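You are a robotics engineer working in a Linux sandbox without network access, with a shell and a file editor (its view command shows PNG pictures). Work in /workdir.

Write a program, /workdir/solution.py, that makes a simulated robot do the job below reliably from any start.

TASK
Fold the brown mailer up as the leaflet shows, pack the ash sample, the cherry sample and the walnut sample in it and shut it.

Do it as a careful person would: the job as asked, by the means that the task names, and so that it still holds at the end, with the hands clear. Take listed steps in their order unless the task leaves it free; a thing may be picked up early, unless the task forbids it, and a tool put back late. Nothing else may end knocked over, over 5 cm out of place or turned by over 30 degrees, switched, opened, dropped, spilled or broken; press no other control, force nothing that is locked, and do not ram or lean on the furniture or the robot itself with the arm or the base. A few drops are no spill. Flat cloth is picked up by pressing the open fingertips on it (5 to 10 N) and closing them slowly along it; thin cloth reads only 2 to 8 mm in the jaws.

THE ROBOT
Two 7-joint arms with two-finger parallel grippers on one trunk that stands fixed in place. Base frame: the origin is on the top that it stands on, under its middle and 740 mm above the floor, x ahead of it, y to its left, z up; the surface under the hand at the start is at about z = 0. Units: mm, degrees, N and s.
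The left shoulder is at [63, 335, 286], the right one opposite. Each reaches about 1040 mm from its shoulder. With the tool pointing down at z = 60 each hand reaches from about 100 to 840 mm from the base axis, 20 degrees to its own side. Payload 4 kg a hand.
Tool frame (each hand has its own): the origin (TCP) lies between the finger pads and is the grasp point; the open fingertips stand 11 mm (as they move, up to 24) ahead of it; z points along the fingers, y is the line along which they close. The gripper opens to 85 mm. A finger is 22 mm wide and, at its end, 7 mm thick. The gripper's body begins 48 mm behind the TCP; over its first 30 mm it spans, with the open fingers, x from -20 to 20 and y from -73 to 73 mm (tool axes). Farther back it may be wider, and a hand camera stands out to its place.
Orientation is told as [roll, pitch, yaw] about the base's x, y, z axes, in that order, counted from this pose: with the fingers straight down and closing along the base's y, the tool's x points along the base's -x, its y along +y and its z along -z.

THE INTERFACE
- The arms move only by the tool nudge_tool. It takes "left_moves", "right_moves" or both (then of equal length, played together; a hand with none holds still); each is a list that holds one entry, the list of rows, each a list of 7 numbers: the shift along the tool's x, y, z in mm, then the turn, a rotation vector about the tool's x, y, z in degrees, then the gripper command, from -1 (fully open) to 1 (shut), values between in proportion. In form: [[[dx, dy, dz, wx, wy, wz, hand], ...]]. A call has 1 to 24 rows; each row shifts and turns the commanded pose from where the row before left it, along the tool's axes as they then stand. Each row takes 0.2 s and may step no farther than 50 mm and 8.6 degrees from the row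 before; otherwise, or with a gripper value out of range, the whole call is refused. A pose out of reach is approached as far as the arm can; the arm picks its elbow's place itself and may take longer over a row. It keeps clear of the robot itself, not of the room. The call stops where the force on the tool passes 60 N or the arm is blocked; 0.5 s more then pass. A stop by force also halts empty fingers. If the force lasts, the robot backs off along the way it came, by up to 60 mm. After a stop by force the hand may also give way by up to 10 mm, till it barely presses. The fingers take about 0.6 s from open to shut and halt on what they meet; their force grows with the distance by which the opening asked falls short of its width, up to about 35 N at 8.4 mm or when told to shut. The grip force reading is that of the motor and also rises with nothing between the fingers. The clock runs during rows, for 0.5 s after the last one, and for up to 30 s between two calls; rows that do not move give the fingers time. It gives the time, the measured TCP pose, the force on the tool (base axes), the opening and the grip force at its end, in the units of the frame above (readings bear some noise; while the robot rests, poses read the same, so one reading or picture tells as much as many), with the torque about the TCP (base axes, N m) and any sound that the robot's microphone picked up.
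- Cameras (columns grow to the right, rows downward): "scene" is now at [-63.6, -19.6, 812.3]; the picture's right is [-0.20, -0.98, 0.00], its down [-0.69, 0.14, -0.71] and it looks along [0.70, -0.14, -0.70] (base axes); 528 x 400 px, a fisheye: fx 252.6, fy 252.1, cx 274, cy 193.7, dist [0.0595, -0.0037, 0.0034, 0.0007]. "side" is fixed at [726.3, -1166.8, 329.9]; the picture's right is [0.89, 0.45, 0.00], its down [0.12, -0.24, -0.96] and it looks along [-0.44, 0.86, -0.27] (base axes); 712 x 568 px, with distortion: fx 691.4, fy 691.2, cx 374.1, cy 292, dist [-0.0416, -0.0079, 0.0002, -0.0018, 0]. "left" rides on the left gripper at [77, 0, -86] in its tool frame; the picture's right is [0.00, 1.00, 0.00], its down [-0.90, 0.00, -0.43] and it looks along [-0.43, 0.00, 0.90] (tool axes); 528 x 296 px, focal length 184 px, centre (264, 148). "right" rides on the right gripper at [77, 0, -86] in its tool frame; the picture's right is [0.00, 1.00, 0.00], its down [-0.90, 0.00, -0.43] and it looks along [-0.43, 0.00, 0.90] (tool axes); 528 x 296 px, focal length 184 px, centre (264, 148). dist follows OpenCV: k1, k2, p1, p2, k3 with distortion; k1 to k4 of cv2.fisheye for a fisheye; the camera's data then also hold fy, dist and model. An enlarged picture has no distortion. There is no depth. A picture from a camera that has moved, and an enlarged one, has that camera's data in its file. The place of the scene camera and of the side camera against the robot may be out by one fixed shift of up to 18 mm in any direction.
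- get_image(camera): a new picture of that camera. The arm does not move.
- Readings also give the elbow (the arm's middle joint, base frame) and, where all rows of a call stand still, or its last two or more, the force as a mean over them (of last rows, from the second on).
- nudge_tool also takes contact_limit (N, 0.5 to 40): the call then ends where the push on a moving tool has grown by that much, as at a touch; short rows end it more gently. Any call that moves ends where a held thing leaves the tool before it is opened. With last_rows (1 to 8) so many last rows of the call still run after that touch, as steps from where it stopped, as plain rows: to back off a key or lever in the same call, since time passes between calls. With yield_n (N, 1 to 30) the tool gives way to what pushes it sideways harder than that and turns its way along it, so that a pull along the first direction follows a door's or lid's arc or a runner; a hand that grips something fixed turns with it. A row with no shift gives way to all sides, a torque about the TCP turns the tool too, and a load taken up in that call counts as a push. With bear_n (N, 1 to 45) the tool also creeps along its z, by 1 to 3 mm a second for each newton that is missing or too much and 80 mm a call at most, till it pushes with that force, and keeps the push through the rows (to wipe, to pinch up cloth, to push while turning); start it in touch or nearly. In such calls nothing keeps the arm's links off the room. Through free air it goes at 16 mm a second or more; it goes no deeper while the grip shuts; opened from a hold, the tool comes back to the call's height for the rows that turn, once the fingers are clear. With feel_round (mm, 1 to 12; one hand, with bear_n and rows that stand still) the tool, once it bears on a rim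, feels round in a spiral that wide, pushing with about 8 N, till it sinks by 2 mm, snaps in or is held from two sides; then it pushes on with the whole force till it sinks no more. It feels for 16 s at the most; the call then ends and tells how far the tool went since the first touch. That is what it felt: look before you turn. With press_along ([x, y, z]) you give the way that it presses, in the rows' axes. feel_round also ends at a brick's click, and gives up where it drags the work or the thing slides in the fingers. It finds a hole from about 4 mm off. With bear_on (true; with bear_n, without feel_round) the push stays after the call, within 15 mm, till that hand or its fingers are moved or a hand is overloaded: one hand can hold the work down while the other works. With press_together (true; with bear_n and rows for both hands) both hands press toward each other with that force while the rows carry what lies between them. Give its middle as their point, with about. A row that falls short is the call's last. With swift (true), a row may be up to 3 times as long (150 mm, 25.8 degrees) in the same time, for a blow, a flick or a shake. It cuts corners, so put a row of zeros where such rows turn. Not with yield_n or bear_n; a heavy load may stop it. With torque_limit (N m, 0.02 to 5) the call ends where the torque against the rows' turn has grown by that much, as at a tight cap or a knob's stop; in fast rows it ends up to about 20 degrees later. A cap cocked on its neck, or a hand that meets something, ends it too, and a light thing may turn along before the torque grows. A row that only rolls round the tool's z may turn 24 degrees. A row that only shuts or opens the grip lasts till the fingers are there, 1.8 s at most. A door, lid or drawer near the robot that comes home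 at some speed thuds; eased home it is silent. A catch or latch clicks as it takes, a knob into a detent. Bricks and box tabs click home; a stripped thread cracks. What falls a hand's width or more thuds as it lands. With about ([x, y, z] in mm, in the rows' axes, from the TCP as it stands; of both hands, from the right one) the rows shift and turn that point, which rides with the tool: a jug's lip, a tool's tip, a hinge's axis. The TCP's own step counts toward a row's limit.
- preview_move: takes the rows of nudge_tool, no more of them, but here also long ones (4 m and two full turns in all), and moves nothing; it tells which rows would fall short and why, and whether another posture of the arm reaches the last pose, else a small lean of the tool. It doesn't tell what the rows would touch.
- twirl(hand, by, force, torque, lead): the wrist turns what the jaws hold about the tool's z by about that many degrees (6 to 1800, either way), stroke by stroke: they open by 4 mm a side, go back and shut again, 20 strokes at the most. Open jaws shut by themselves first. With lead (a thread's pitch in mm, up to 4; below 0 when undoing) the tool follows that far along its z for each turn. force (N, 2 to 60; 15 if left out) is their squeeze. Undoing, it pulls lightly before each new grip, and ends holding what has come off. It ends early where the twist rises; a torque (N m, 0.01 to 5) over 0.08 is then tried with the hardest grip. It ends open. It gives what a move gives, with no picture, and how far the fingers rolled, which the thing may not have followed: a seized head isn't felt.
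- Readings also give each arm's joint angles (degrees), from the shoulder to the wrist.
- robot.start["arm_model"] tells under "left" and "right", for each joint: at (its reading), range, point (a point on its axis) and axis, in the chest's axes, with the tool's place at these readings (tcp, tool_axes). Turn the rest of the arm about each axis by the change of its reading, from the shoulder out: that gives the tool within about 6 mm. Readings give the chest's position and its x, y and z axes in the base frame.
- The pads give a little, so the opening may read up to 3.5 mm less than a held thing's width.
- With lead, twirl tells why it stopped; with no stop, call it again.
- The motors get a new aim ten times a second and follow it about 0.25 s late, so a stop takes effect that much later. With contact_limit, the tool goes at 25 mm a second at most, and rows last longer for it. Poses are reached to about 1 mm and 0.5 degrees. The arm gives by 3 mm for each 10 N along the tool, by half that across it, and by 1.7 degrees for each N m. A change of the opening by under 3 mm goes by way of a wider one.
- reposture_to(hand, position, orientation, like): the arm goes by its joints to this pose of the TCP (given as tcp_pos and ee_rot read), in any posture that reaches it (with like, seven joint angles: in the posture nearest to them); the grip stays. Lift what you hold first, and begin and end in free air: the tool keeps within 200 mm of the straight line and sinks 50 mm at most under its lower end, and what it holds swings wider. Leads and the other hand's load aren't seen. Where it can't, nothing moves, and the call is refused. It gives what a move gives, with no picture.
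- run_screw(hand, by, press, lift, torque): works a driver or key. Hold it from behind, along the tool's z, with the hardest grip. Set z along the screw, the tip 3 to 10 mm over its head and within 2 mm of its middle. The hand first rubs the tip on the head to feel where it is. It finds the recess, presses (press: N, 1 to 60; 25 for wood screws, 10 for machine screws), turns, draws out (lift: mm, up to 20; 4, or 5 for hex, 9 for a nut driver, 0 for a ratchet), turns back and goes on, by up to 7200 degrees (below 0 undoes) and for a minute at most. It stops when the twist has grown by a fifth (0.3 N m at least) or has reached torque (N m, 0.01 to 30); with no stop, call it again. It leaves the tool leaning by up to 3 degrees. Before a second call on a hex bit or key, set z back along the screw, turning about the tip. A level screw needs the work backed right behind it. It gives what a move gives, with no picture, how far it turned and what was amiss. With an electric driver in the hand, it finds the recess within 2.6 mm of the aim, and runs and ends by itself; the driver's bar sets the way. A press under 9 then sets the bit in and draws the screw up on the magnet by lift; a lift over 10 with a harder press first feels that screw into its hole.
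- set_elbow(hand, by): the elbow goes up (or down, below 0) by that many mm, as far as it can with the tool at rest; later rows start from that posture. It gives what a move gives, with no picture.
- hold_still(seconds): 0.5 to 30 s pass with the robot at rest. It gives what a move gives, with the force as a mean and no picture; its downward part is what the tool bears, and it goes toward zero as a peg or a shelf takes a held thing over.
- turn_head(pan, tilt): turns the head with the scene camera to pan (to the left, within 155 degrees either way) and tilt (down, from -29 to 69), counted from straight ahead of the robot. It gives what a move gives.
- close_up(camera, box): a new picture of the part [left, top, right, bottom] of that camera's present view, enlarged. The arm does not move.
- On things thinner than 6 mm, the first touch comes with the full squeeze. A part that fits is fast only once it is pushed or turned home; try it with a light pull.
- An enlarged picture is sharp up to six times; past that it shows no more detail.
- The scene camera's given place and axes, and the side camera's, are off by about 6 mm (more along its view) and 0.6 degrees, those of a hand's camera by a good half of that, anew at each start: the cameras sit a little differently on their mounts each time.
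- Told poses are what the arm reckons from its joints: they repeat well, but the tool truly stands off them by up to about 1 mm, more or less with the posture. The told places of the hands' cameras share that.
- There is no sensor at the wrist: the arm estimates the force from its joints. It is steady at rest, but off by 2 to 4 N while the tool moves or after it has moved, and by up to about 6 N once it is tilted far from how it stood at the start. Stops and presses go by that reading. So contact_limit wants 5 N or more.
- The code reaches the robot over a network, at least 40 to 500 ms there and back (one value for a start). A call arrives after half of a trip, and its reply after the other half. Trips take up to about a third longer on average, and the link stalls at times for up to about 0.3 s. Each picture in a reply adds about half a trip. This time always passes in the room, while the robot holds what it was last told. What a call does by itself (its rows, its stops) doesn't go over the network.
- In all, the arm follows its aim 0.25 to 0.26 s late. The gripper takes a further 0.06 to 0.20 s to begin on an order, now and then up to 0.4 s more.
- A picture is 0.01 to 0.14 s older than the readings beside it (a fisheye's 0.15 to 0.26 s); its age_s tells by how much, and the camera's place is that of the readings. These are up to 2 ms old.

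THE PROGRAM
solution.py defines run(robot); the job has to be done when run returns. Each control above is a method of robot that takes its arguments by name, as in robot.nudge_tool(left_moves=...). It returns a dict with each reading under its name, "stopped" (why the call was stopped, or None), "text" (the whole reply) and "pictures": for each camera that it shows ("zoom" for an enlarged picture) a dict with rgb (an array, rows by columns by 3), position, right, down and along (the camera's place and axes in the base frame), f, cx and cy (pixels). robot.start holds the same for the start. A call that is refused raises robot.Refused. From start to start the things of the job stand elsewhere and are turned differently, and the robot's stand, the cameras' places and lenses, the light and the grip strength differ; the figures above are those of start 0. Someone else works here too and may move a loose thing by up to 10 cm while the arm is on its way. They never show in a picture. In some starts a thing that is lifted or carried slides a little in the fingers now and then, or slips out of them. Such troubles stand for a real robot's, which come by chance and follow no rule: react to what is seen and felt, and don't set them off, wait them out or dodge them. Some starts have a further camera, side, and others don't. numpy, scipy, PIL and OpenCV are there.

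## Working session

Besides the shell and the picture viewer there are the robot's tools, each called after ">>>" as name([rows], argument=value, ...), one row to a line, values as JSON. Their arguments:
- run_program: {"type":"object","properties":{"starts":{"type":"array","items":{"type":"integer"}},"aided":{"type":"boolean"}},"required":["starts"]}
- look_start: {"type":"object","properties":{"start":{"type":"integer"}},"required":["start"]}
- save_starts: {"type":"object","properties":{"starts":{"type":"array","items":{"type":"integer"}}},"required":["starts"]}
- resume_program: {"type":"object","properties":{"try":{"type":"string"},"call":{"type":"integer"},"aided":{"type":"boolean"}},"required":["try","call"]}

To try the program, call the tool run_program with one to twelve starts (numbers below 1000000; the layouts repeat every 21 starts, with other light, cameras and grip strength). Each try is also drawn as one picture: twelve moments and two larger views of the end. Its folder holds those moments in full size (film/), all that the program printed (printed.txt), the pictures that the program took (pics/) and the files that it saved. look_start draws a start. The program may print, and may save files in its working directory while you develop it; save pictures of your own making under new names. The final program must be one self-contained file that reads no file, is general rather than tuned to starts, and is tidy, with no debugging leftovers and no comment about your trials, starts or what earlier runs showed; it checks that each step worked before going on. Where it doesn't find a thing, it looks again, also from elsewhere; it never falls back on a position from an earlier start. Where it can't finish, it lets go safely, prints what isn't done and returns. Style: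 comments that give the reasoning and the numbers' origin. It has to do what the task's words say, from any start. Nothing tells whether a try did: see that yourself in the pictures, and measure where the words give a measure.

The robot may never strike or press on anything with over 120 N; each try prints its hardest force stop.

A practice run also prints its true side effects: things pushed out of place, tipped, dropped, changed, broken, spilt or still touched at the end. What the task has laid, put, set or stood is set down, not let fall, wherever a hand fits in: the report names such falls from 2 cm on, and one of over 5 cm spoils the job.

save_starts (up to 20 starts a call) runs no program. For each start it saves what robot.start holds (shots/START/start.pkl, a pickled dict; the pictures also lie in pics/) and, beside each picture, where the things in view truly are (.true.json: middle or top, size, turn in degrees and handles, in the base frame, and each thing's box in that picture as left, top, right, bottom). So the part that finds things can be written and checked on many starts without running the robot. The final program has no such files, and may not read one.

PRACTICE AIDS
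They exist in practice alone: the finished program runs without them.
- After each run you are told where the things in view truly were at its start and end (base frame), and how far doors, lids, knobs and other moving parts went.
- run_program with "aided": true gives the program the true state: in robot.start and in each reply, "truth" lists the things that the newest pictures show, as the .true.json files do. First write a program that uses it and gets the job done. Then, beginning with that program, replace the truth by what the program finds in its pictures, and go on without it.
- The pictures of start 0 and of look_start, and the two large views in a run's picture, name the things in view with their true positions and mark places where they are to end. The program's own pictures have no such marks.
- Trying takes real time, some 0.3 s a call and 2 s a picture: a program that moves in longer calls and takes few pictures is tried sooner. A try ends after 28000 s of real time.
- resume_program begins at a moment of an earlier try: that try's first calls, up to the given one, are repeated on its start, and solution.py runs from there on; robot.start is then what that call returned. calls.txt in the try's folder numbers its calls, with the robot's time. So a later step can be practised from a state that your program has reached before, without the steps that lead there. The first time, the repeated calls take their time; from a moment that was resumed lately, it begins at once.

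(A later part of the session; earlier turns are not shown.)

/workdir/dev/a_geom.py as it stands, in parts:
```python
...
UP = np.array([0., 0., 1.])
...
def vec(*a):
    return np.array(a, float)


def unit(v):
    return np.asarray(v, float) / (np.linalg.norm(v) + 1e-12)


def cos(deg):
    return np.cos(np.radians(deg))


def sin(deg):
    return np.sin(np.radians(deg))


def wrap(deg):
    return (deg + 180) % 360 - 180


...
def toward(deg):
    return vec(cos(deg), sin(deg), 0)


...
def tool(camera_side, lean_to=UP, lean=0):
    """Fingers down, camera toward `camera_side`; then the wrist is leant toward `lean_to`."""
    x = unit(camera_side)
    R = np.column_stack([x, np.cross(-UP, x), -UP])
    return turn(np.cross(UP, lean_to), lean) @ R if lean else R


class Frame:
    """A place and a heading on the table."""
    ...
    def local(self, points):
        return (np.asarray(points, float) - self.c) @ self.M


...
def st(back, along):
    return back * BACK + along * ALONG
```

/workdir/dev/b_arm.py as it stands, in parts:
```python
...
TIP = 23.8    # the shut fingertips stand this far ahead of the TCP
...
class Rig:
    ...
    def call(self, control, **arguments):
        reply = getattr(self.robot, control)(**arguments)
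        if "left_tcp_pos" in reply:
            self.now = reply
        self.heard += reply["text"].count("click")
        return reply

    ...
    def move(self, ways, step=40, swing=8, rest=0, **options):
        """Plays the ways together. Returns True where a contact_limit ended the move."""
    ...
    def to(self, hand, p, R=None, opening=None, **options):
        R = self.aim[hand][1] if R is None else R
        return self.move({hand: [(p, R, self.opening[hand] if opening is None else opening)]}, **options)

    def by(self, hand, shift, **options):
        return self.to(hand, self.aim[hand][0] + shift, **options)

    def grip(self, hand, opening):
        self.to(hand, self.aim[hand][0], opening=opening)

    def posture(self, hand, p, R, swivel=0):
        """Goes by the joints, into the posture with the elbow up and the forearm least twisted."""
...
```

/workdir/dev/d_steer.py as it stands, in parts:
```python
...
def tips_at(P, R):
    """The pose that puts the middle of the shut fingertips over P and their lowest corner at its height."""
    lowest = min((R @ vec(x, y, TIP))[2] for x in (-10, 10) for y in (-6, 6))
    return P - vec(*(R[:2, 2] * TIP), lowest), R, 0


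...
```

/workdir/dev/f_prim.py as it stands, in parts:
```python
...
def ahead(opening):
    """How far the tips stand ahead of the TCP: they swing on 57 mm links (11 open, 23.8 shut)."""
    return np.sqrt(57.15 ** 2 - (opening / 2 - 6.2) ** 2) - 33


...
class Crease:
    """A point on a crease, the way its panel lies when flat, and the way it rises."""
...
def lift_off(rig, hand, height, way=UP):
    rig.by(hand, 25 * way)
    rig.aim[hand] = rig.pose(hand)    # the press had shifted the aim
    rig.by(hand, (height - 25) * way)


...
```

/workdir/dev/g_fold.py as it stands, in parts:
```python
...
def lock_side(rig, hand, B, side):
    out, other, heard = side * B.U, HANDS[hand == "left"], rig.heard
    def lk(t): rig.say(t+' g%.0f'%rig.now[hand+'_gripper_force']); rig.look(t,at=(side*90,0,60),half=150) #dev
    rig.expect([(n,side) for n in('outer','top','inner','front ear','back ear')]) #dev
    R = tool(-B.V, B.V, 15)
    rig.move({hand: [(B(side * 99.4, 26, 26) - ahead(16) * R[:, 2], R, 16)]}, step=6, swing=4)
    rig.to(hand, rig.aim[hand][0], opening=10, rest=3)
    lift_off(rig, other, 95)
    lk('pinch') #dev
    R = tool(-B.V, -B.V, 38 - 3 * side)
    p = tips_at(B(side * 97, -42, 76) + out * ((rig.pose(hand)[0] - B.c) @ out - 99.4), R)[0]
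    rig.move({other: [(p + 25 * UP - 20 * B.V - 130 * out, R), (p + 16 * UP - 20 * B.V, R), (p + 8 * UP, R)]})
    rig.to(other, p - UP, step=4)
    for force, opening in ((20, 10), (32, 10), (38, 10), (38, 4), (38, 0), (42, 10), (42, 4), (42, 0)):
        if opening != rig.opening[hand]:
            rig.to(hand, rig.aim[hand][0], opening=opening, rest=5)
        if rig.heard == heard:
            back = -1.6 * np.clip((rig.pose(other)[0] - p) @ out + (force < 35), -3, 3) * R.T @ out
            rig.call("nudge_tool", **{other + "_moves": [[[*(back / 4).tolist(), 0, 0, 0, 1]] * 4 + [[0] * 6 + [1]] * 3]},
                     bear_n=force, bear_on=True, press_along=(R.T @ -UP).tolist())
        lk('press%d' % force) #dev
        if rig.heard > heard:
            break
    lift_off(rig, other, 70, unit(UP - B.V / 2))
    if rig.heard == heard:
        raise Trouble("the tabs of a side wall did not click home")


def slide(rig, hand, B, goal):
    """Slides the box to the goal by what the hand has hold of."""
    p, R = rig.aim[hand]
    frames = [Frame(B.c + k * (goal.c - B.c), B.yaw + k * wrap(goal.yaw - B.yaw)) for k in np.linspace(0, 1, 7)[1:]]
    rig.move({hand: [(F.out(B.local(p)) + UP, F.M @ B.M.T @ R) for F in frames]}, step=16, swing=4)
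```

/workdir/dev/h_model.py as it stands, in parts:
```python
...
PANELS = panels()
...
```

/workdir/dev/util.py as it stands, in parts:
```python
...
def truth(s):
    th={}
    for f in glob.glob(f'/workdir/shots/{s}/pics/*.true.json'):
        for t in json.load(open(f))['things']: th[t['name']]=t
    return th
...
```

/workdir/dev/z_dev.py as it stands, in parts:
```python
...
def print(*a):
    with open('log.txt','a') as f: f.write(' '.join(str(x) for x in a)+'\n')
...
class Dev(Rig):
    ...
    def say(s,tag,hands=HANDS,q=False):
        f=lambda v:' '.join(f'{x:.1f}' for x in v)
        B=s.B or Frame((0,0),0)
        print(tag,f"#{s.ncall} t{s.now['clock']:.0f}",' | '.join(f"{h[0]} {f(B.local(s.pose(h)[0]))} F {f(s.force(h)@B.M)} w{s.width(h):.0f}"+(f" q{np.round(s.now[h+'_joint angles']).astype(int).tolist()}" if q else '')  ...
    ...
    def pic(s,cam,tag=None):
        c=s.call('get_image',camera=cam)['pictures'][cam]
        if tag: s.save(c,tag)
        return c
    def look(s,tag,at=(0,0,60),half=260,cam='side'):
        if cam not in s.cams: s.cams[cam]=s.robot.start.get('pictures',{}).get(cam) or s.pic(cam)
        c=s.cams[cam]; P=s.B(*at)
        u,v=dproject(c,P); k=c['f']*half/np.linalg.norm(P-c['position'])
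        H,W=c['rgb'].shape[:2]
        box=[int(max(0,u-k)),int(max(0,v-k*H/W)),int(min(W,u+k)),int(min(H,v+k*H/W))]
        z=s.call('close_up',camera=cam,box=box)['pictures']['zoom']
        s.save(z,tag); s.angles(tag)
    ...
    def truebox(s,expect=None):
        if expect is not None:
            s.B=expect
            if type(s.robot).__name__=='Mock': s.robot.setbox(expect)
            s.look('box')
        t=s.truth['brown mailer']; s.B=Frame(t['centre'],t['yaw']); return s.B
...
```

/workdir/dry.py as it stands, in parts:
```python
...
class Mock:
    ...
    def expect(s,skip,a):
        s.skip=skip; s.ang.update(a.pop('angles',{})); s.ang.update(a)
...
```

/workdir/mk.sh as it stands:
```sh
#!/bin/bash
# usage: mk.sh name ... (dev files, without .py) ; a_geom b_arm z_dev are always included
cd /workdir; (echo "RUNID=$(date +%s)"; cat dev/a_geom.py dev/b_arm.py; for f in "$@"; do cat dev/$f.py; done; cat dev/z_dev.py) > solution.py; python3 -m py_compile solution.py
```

```bash
cd /workdir
python3 - <<'E'
s=open('dev/g_fold.py').read()
s=s.replace("R = tool(-B.V, -B.V, 38 - 3 * side)","R = tool(-B.V, -B.V, 31 - 5 * side)").replace("B(side * 97, -42, 76)","B(side * 97, -45, 76)")
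s=s.replace("((20, 10), (32, 10), (38, 10), (38, 4), (38, 0), (42, 10), (42, 4), (42, 0))","((20, 10), (32, 10), (38, 10), (38, 0), (38, 9), (42, 0), (42, 9), (44, 4), (44, 10))")
i=s.index("    R = tool(-B.V, B.V, 15)"); j=s.index("    lk('pinch') #dev\n    R = tool(-B.V, -B.V")
blk=s[i:j]
s=s[:i]+"    if rig.opening[hand] > 12: #dev\n"+"".join("    "+l+"\n" for l in blk.splitlines())+s[j:]
open('dev/g_fold.py','w').write(s)
E
cat > dev/i_shut.py <<'E'


# ---------------------------------------------------------------- packing and shutting

def gripping(P, camera_side, opening=48):
    """The upright pose that has the fingertips at P while they stand at that opening."""
    return P + ahead(opening) * UP, tool(camera_side)


def pack(rig, sample, B, u, depth):
    hand = "right"
    side = max((sample.U, -sample.U), key=lambda d: d @ toward(-15))
    p, R = gripping(sample(0, 0, 16 - depth), side)
    rig.move({hand: [(p + 130 * UP, R, 78), (p + 20 * UP, R)]})
    rig.to(hand, p, step=10)
    rig.grip(hand, 0)
    rig.say('gripped', [hand]) #dev
    rig.by(hand, 115 * UP, step=25)
    p, R = gripping(B(np.sign(u) * 28, 6, 19 - depth), -B.V)
    rig.move({hand: [(p + 105 * UP, R), (p + 15 * UP, R)]}, step=30)
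    rig.to(hand, p, step=4)
    rig.say('down', [hand]) #dev
    rig.to(hand, p, opening=53, rest=3)
    if u:
        def tips(at, z):
            return tips_at(B(np.sign(u) * at, 6, z), R)
        rig.move({hand: [(p + 24 * UP, R), tips(-7, 32), tips(-7, 32), tips(-7, 12.5)]}, step=12)
        rig.move({hand: [tips(abs(u) - 24 - 6.7, 12.5), tips(20, 14)]}, step=6)
    rig.by(hand, 110 * UP)
    rig.look('packed', at=(0, 0, 30), half=170, cam='scene') #dev


def anchor(rig, hand, B, side, v=-18, opening=50):
    """Holds the box by pressing on the outer corner of a side wall's ridge, clear of the lid."""
    out = side * B.U
    R = tool(out, out, 35)
    p = B(side * 104.5, v, 72) - R @ vec(-3, 0, ahead(opening))
    rig.move({hand: [(p + 50 * out + 50 * UP, R, opening), (p - 12 * R[:, 2], R)]})
    rig.to(hand, p, step=4)
    rig.call("nudge_tool", **{hand + "_moves": [[[0, 0, 0, 0, 0, 0, 1 - opening / 42.5]] * 4]},
             bear_n=25, bear_on=True, press_along=(R.T @ -unit(UP + out / 4)).tolist())
    rig.say('anchor', [hand]) #dev


def lid_crease(B):
    return Crease(B(0, 67.5, 70.5), B.V)


def wing(rig, hand, B, side, lid):
    out, crease = side * B.U, lid_crease(B)
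    lk = lambda t: (rig.say(t, [hand]), rig.look(t, at=(side * 60, 70, 130), half=170)) #dev
    rig.expect([('wing', side)]) #dev

    def at(lid, bend, slant, back=0):
        across = out * cos(slant) - B.V * sin(slant)
        way = out * sin(slant) + B.V * cos(slant)
        R = tool(way, way, 42)
        front = 45 * vec(cos(bend), sin(bend)) + 1.5 * vec(sin(bend), -cos(bend))
        opening = (front[1] + 1.5) / sin(slant)
        behind = crease.point + 70 * crease.way(lid) - (1.5 + back) * crease.way(lid + 90) \
            + (91.3 + front[0] - opening * cos(slant)) * out
        return behind + opening / 2 * across - R @ vec(-10, 0, ahead(opening)), R, opening

    first = at(lid, 45, 32, 45)
    rig.move({hand: [(first[0] + 90 * out + 40 * UP, *first[1:]), (first[0] + 70 * out, *first[1:]), first]})
    lk('under') #dev
    rig.expect([('wing', side), 'lid', 'tuck']) #dev
    rig.move({hand: [at(a, 45 + 20 * k, 32 + 13 * k) for k, a in zip(np.linspace(0, 1, 6), np.linspace(lid, 90, 6))]}, step=14)
    lk('up') #dev
    rig.expect([('wing', side), 'lid'], angles={'lid': 5}) #dev
    roll = [at(90, bend, slant) for bend, slant in ((78, 50), (90, 55), (105, 62), (120, 70), (137, 79), (153, 88))]
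    rig.move({hand: roll}, step=8, swing=4)
    lk('rolled') #dev
    rig.call("hold_still", seconds=9)
    rig.move({hand: roll[-2:0:-1] + [at(90, 72, 47), at(70, 65, 45), at(45, 65, 45, 10)]}, step=12, swing=5)
    rig.expect(angles={'lid': -30, ('wing', side): 90}) #dev
    rig.by(hand, 90 * out + 20 * UP)
    lk('free') #dev


def bend_tuck(rig, hand, B, u, lid, tuck):
    crease = lid_crease(B)
    lk = lambda t: (rig.say(t, [hand]), rig.look(t, at=(0, 110, 140), half=190)) #dev
    rig.expect(['tuck', 'lid']) #dev

    def at(lid, tuck, reach, opening):
        way = crease.way(lid + tuck)
        return (crease.point + u * B.U + 119.6 * crease.way(lid) + (reach + TIP) * way,
                tool(-B.V, -B.V, lid + tuck - 90), opening)

    rig.move({hand: [at(lid, tuck, 85, 70), at(lid, tuck, 28, 70)]})
    rig.grip(hand, 0)
    lk('fork') #dev
    rig.move({hand: [at(lid + k * (36 - lid), tuck + k * (104 - tuck), 28, 0) for k in np.linspace(0, 1, 9)]}, step=15, swing=6)
    lk('bent') #dev
    rig.move({hand: [at(36 + k * (lid - 36), 104 - k * 48, 28, 0) for k in np.linspace(0, 1, 6)]}, step=15, swing=6)
    rig.grip(hand, 50)
    rig.move({hand: [at(lid, 56, 90, 50)]})
    rig.expect(angles={'tuck': 56}) #dev
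    lk('free') #dev


def shut_lid(rig, hand, B, u, lid):
    crease = lid_crease(B)
    lk = lambda t: (rig.say(t, [hand]), rig.look(t, at=(0, 20, 100), half=190)) #dev
    rig.expect(['tuck', 'lid', ('wing', 1), ('wing', -1)]) #dev

    def at(lid, tuck, lean, opening, reach=34, off=0):
        P = (crease.point + u * B.U + 119.6 * crease.way(lid) + reach * crease.way(lid + tuck)
             - (1.5 + off) * crease.way(lid + tuck + 90))
        R = tool(-B.U if hand == "right" else B.U, -B.V, lean)
        return P - R @ vec(0, np.sign(R[:, 1] @ -B.V) * opening / 2, ahead(opening)), R, opening

    first = at(lid - 12, 56, 0, 30, off=18)
    rig.move({hand: [(first[0] + 50 * UP + 20 * B.V, *first[1:]), first]})
    rig.move({hand: [at(a, 58, 0, 30, off=max(0, 110 - a) / 5) for a in np.linspace(lid, 105, 6)]}, step=15)
    lk('forward') #dev
    rig.move({hand: [at(115, 72, 0, 40), at(125, 86, 4, 48), at(135, 96, 10, 52), at(144, 102, 16, 54)]}, step=8, swing=4)
    lk('curled') #dev
    rig.move({hand: [at(151, 103, 20, 54), at(158, 99, 24, 54)]}, step=5, swing=3)
    lk('entered') #dev
    R = rig.aim[hand][1]
    rear = rig.aim[hand][0] + R @ vec(0, np.sign(R[:, 1] @ B.V) * 27, ahead(54))
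    radius = np.linalg.norm((rear - crease.point - u * B.U))
    rig.say(f'rear radius {radius:.0f}', [hand]) #dev

    def press(lid, lean, opening):
        P = crease.point + u * B.U + radius * crease.way(lid) - 1.5 * crease.way(lid + 90)
        R = tool(-B.U if hand == "right" else B.U, -B.V, lean)
        return P - R @ vec(0, np.sign(R[:, 1] @ B.V) * opening / 2, ahead(opening)), R, opening

    rig.move({hand: [press(160, 20, 72), press(168, 14, 80), press(180, 8, 80), press(184, 8, 80)]}, step=5, swing=3)
    lk('pressed') #dev
    rig.call("hold_still", seconds=9)
    rig.by(hand, 60 * UP, step=10)
    lk('shut') #dev
E
cat > dev/e22.py <<'E'
import os
STATION2=Frame(st(22,557),119)
S3=eval(os.environ.get('S3','(55,560,95)')); STATION3=Frame(st(*S3[:2]),S3[2])
def tang(b,n,d):
    return d if type(b.robot).__name__=='Mock' else b.truth['brown mailer '+n]['now']
def lidang(b,d): return tang(b,'back wall',85)+tang(b,'lid',d)
def main(b):
    mock=type(b.robot).__name__=='Mock'
    if mock:
        B=b.truebox(STATION2); R=tool(-B.V,B.V,15); b.posture('left',B(99.4,32,50),R); b.grip('left',10); b.posture('right',B(-51,0,108),tool(-B.U)); b.grip('right',0)
        b.expect(angles={'front':85,'back':85,'lid':-44,'tuck':26,**{(n,s):90 for n in('outer','top','inner','front ear','back ear') for s in(1,-1)}})
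    B=b.truebox(STATION2); b.opening['left']=10; b.opening['right']=0
    lock_side(b,'left',B,1); b.grip('left',0)
    b.move({'right':[(B(-60,-50,170),tool(-B.V)),(B(-230,-20,170),tool(-B.U))]})
    B=b.truebox(B); b.expect(list(PANELS)); slide(b,'left',B,STATION3); B=b.truebox(STATION3)
    b.grip('left',34); b.by('left',-85*b.aim['left'][1][:,2]); b.expect(); b.posture('left',B(230,-10,170),tool(B.U,B.U,35),10); b.say('PACK',q=True)
    b.pic('scene'); B=b.truebox()
    for name,u,depth in(('ash',57.5,11),('cherry',-57.5,11),('walnut',0,8)):
        t=b.truth[name+' sample']; pack(b,Frame(t['centre'],t['yaw']),B,u,depth)
    b.pic('right','packed'); B=b.truebox()
    for n in('ash','cherry','walnut'): print(n,B.local(b.truth[n+' sample']['centre']),wrap(b.truth[n+' sample']['yaw']-B.yaw))
    b.to('right',B(-230,60,150),tool(-B.U,-B.U,20)); b.say('WINGS',q=True)
    anchor(b,'left',B,1); B=b.truebox(B)
    wing(b,'right',B,-1,lidang(b,-44)); b.say('q',q=True); B=b.truebox()
    lift_off(b,'left',70,unit(UP+B.U)); b.to('right',B(-190,-10,130),tool(-B.U,-B.U,35)); anchor(b,'right',B,-1); B=b.truebox(B)
    wing(b,'left',B,1,lidang(b,-30)); b.say('q',q=True); B=b.truebox()
    lift_off(b,'right',70,unit(UP-B.U)); b.to('left',B(190,-10,130),tool(B.U,B.U,35)); anchor(b,'left',B,1); B=b.truebox(B); b.say('TUCK')
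    b.to('right',B(-120,60,300),tool(-B.V))
    bend_tuck(b,'right',B,0,lidang(b,-30),tang(b,'tuck flap',26)); b.say('q',q=True); B=b.truebox()
    b.to('right',b.aim['right'][0]+10*UP,tool(-B.U))
    shut_lid(b,'right',B,30,lidang(b,-30)); b.say('q',q=True)
    lift_off(b,'left',70,unit(UP+B.U)); b.call('hold_still',seconds=5); b.look('end',at=(0,0,50),half=170)
E
./mk.sh c_blank h_model d_steer f_prim g_fold i_shut e22
(V=1 timeout 280 python3 dry.py 17 1 | grep -E "DRY|q\[|Error|line|radius" | cut -c1-170 | tail -32) & cd /workdir; R=5 timeout 280 python3 dry.py 17 1 | tail -1; wait
```

```text
DRY call 85 left margin 50 err 0 elbow s 344 [ 371. -286.  151.] [  32.   47.  -40.   95. -121.  -11.  -27.] wrist dist 505
PACK #25 t40 l 230.0 -10.0 170.0 F 0.0 0.0 0.0 w34 q[51, 33, 18, 102, -65, 39, -83] | r -220.9 -84.6 170.0 F 0.0 0.0 0.0 w0 q[-27, 37, 0, 80, 0, 63, -34]
WINGS #59 t95 l 230.0 -10.0 170.0 F 0.0 0.0 0.0 w34 q[51, 33, 18, 102, -65, 39, -83] | r -230.0 60.0 150.0 F 0.0 0.0 0.0 w53 q[-46, 36, 1, 90, -13, 71, -32]
q #73 t113 l 119.0 -18.0 87.5 F 0.0 0.0 0.0 w50 q[55, 49, 15, 87, -69, 33, -87] | r -195.2 118.6 139.4 F 0.0 0.0 0.0 w59 q[-69, 35, 1, 111, -40, 65, -32]
q #90 t136 l 195.2 118.6 139.4 F 0.0 0.0 0.0 w59 q[110, 40, 47, 118, -143, 5, -77] | r -119.0 -18.0 87.5 F 0.0 0.0 0.0 w50 q[-42, 48, -7, 89, -22, 69, -36]
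q #107 t158 l 119.0 -18.0 87.5 F 0.0 0.0 0.0 w50 q[62, 51, 27, 87, -78, 41, -84] | r -0.0 95.3 274.7 F 0.0 0.0 0.0 w50 q[-32, 17, -37, 100, 10, 88, -3]
rear radius 78 #115 t171 r 30.0 -36.1 112.0 F 0.0 0.0 0.0 w54
q #120 t176 l 119.0 -18.0 87.5 F 0.0 0.0 0.0 w50 q[62, 51, 27, 87, -78, 41, -84] | r 30.0 -52.3 133.9 F 0.0 0.0 0.0 w80 q[-18, 35, -29, 97, 18, 61, -103]
WORST (joint+20, wall-30) left arm right 23 #8; hand hand 16 #9; left leaflet 28 #60; right joint 28 #66; left mast -98 #81; left wall -18 #88
```

```bash
cd /workdir && cat mk.sh && wc -l dev/*.py && cat dev/a_geom.py dev/b_arm.py
```

```text
#!/bin/bash
# usage: mk.sh name ... (dev files, without .py) ; a_geom b_arm z_dev are always included
cd /workdir; (echo "RUNID=$(date +%s)"; cat dev/a_geom.py dev/b_arm.py; for f in "$@"; do cat dev/$f.py; done; cat dev/z_dev.py) > solution.py; python3 -m py_compile solution.py
   82 dev/a_geom.py
  148 dev/b_arm.py
   26 dev/c_blank.py
   97 dev/coll.py
  131 dev/d_steer.py
   36 dev/e1.py
   14 dev/e10.py
   12 dev/e11.py
   25 dev/e12.py
   14 dev/e13.py
   21 dev/e14.py
   21 dev/e15.py
   67 dev/e16.py
   17 dev/e17.py
    9 dev/e18.py
   10 dev/e19.py
   29 dev/e2.py
   26 dev/e20.py
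   22 dev/e21.py
   32 dev/e22.py
   19 dev/e3.py
   20 dev/e4.py
   24 dev/e5.py
   13 dev/e6.py
   16 dev/e7.py
   10 dev/e8.py
   18 dev/e9.py
  100 dev/f_prim.py
  163 dev/g_fold.py
   39 dev/h_model.py
  136 dev/i_shut.py
   33 dev/kin0.py
  120 dev/lib0.py
   24 dev/ov.py
   27 dev/p1.py
   43 dev/p2.py
   13 dev/p3.py
   18 dev/p4.py
    4 dev/pre.py
   57 dev/prim0.py
   41 dev/util.py
   67 dev/z_dev.py
 1844 total
import math
import re

import numpy as np
import cv2
from scipy.spatial.transform import Rotation

# ---------------------------------------------------------------- geometry

HANDS = ("left", "right")
UP = np.array([0., 0., 1.])
FINGERS_DOWN = np.diag([-1., 1., -1.])    # the tool's axes at [0, 0, 0]


def vec(*a):
    return np.array(a, float)


def unit(v):
    return np.asarray(v, float) / (np.linalg.norm(v) + 1e-12)


def cos(deg):
    return np.cos(np.radians(deg))


def sin(deg):
    return np.sin(np.radians(deg))


def wrap(deg):
    return (deg + 180) % 360 - 180


def heading(v):
    return np.degrees(np.arctan2(v[1], v[0]))


def toward(deg):
    return vec(cos(deg), sin(deg), 0)


def turn(axis, deg):
    return Rotation.from_rotvec(unit(axis) * np.radians(deg)).as_matrix()


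def angle_between(R0, R1):
    return np.degrees(Rotation.from_matrix(R0.T @ R1).magnitude())


def tool(camera_side, lean_to=UP, lean=0):
    """Fingers down, camera toward `camera_side`; then the wrist is leant toward `lean_to`."""
    x = unit(camera_side)
    R = np.column_stack([x, np.cross(-UP, x), -UP])
    return turn(np.cross(UP, lean_to), lean) @ R if lean else R


class Frame:
    """A place and a heading on the table."""

    def __init__(self, centre, yaw):
        self.c, self.yaw, self.M = vec(centre[0], centre[1], 0), float(wrap(yaw)), turn(UP, yaw)
        self.U, self.V = self.M.T[:2]

    def __call__(self, u, v, z=0):
        return self.c + self.M @ vec(u, v, z)

    def out(self, points):
        return self.c + np.asarray(points, float) @ self.M.T

    def local(self, points):
        return (np.asarray(points, float) - self.c) @ self.M


# The table runs obliquely past the robot: these point to its back and along it to the right.
BACK, ALONG = toward(45), toward(-45)


def st(back, along):
    return back * BACK + along * ALONG


# ---------------------------------------------------------------- the arms

# Shoulder, link lengths and joint senses are read off robot.start["arm_model"].
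SHOULDER = {"left": vec(60, 330, 286), "right": vec(60, -330, 286)}
SENSE = {"left": vec(-1, 1, 1, 1, 1, 1, 1), "right": vec(1, 1, -1, 1, -1, 1, -1)}
RANGE = np.array([[-175, 175], [-126, 126], [-175, 175], [2, 145], [-175, 175], [-117, 117], [-175, 175]])
UPPER_ARM, FOREARM, WRIST_TO_TCP = 420.8, 314.4, 309.5
TIP = 23.8    # the shut fingertips stand this far ahead of the TCP


def arm_points(hand, p, R, swivel=0):
    """Shoulder, elbow and wrist for a tool pose (swivel 0: elbow at its highest), or None."""
    S, W = SHOULDER[hand], p - WRIST_TO_TCP * R[:, 2]
    d = np.linalg.norm(W - S)
    if not 245 < d < UPPER_ARM + FOREARM - 1:    # 245: the elbow's limit of 145 degrees
        return None
    n = (W - S) / d
    along = (UPPER_ARM ** 2 - FOREARM ** 2 + d * d) / (2 * d)
    return S, S + along * n + np.sqrt(UPPER_ARM ** 2 - along ** 2) * (turn(n, swivel) @ unit(UP - n * n[2])), W


def joints(hand, p, R, swivel=0, flip=False):
    """Joint angles for a tool pose, or None where it is out of reach."""
    points = arm_points(hand, p, R, swivel)
    if points is None:
        return None
    S, E, W = points
    q, M = [], np.eye(3)
    for link, flipped in ((E - S, False), (W - E, False), (R[:, 2], flip)):
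        d = M.T @ unit(link)
        roll, bend = heading(d), np.degrees(np.arccos(np.clip(d[2], -1, 1)))
        q += [roll + 180, -bend] if flipped else [roll, bend]
        M = M @ turn(UP, q[-2]) @ turn([0, 1, 0], q[-1])
    return wrap(vec(*q, heading(-M.T @ R[:, 0])) * SENSE[hand])


def spare(q):
    """Degrees left to the nearest joint limit."""
    return -99. if q is None else float(np.minimum(q - RANGE[:, 0], RANGE[:, 1] - q).min())


class Trouble(Exception):
    """A step did not come out as it should."""


class Rig:
    """Moves the hands through poses given in the base frame, and checks that they got there."""

    def __init__(self, robot):
        self.robot, self.now, self.heard, self.carrying = robot, robot.start, 0, False
        self.aim = {h: self.pose(h) for h in HANDS}    # rows count from the commanded pose
        self.opening = {h: float(np.clip(self.width(h), 0, 85)) for h in HANDS}

    def pose(self, hand):
        R = Rotation.from_euler("xyz", self.now[hand + "_ee_rot"], degrees=True).as_matrix()
        return vec(*self.now[hand + "_tcp_pos"]), R @ FINGERS_DOWN

    def force(self, hand):
        return vec(*self.now[hand + "_wrist_force"])

    def width(self, hand):
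        return self.now[hand + "_gripper_width"]

    def call(self, control, **arguments):
        reply = getattr(self.robot, control)(**arguments)
        if "left_tcp_pos" in reply:
            self.now = reply
        self.heard += reply["text"].count("click")
        return reply

    def rows(self, ways, step, swing):
        """Rows for one or both hands. A way is a list of (position, axes[, opening])."""
        rows, stage = {h: [] for h in ways}, []
        state = {h: (*self.aim[h], self.opening[h]) for h in ways}
        for i in range(max(map(len, ways.values()))):
            goals, count = {}, 1
            for h, way in ways.items():
                p, R, *w = way[min(i, len(way) - 1)]
                goals[h] = (p, R, w[0] if w else state[h][2])
                count = max(count, np.linalg.norm(p - state[h][0]) / step, angle_between(state[h][1], R) / swing)
            count = int(np.ceil(count - 1e-6))
            stage += [i] * count
            for h, (p, R, w) in goals.items():
                p0, axes, w0 = state[h]
                spin = Rotation.from_matrix(axes.T @ R).as_rotvec() / count
                for k in range(1, count + 1):
                    grip = np.clip(1 - (w0 + (w - w0) * k / count) / 42.5, -1, 1)
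                    rows[h].append([float(x) for x in (*axes.T @ (p - p0) / count, *np.degrees(spin), grip)])
                    axes = axes @ Rotation.from_rotvec(spin).as_matrix()
                state[h] = (p, R, w)
        return rows, stage, state

    def move(self, ways, step=40, swing=8, rest=0, **options):
        """Plays the ways together. Returns True where a contact_limit ended the move."""
        rows, stage, goal = self.rows(ways, step, swing)
        for h in rows:
            rows[h] += [[0.] * 6 + rows[h][-1][6:]] * rest
        for first in range(0, len(next(iter(rows.values()))), 24):
            reply = self.call("nudge_tool", **{h + "_moves": [r[first:first + 24]] for h, r in rows.items()}, **options)
            short = "out of reach" in reply["text"]
            if "left the tool" in (reply["stopped"] or "") and not self.carrying:
                # Card that gives way between the fingers is taken for a slip: go on from there.
                row = first + int(re.search(r"row (\d+)", reply["stopped"])[1])
                for h in ways:
                    self.aim[h], self.opening[h] = self.pose(h), 42.5 * (1 - rows[h][row - 1][6])
                done = stage[min(row, len(stage)) - 1]
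                return self.move({h: way[min(done, len(way) - 1):] for h, way in ways.items()}, step, swing, rest, **options)
            if reply["stopped"] or short:
                for h in ways:
                    p = self.pose(h)[0]
                    if "as far along" in (reply["stopped"] or "") and len(ways[h]) == 1:
                        line = unit(goal[h][0] - self.aim[h][0])    # the aim stays on the rows' line
                        self.aim[h] = (self.aim[h][0] + line * ((p - self.aim[h][0]) @ line), goal[h][1])
                    else:
                        self.aim[h] = self.pose(h)
                    self.opening[h] = goal[h][2]
                if "contact_limit" in options and not short:
                    return True
                raise Trouble("the %s hand stopped short: %s" % (" and ".join(ways), reply["stopped"] or "out of reach"))
        for h in ways:
            self.aim[h], self.opening[h] = goal[h][:2], goal[h][2]
        return False

    def to(self, hand, p, R=None, opening=None, **options):
        R = self.aim[hand][1] if R is None else R
        return self.move({hand: [(p, R, self.opening[hand] if opening is None else opening)]}, **options)

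    def by(self, hand, shift, **options):
        return self.to(hand, self.aim[hand][0] + shift, **options)

    def grip(self, hand, opening):
        self.to(hand, self.aim[hand][0], opening=opening)

    def posture(self, hand, p, R, swivel=0):
        """Goes by the joints, into the posture with the elbow up and the forearm least twisted."""
        like = max((joints(hand, p, R, swivel, flip) for flip in (False, True)),
                   key=lambda q: -999 if q is None else min(spare(q), 25) - abs(q[4]) / 10)
        if like is None:
            raise Trouble("a pose of the %s hand is out of reach" % hand)
        self.call("reposture_to", hand=hand, position=p.tolist(), like=like.tolist(),
                  orientation=Rotation.from_matrix(R @ FINGERS_DOWN).as_euler("xyz", degrees=True).tolist())
        there = self.pose(hand)
        if np.linalg.norm(there[0] - p) > 5 or angle_between(there[1], R) > 3:
            self.aim[hand] = there
            raise Trouble("the %s arm did not reach its posture" % hand)
        self.aim[hand] = (p, R)
```

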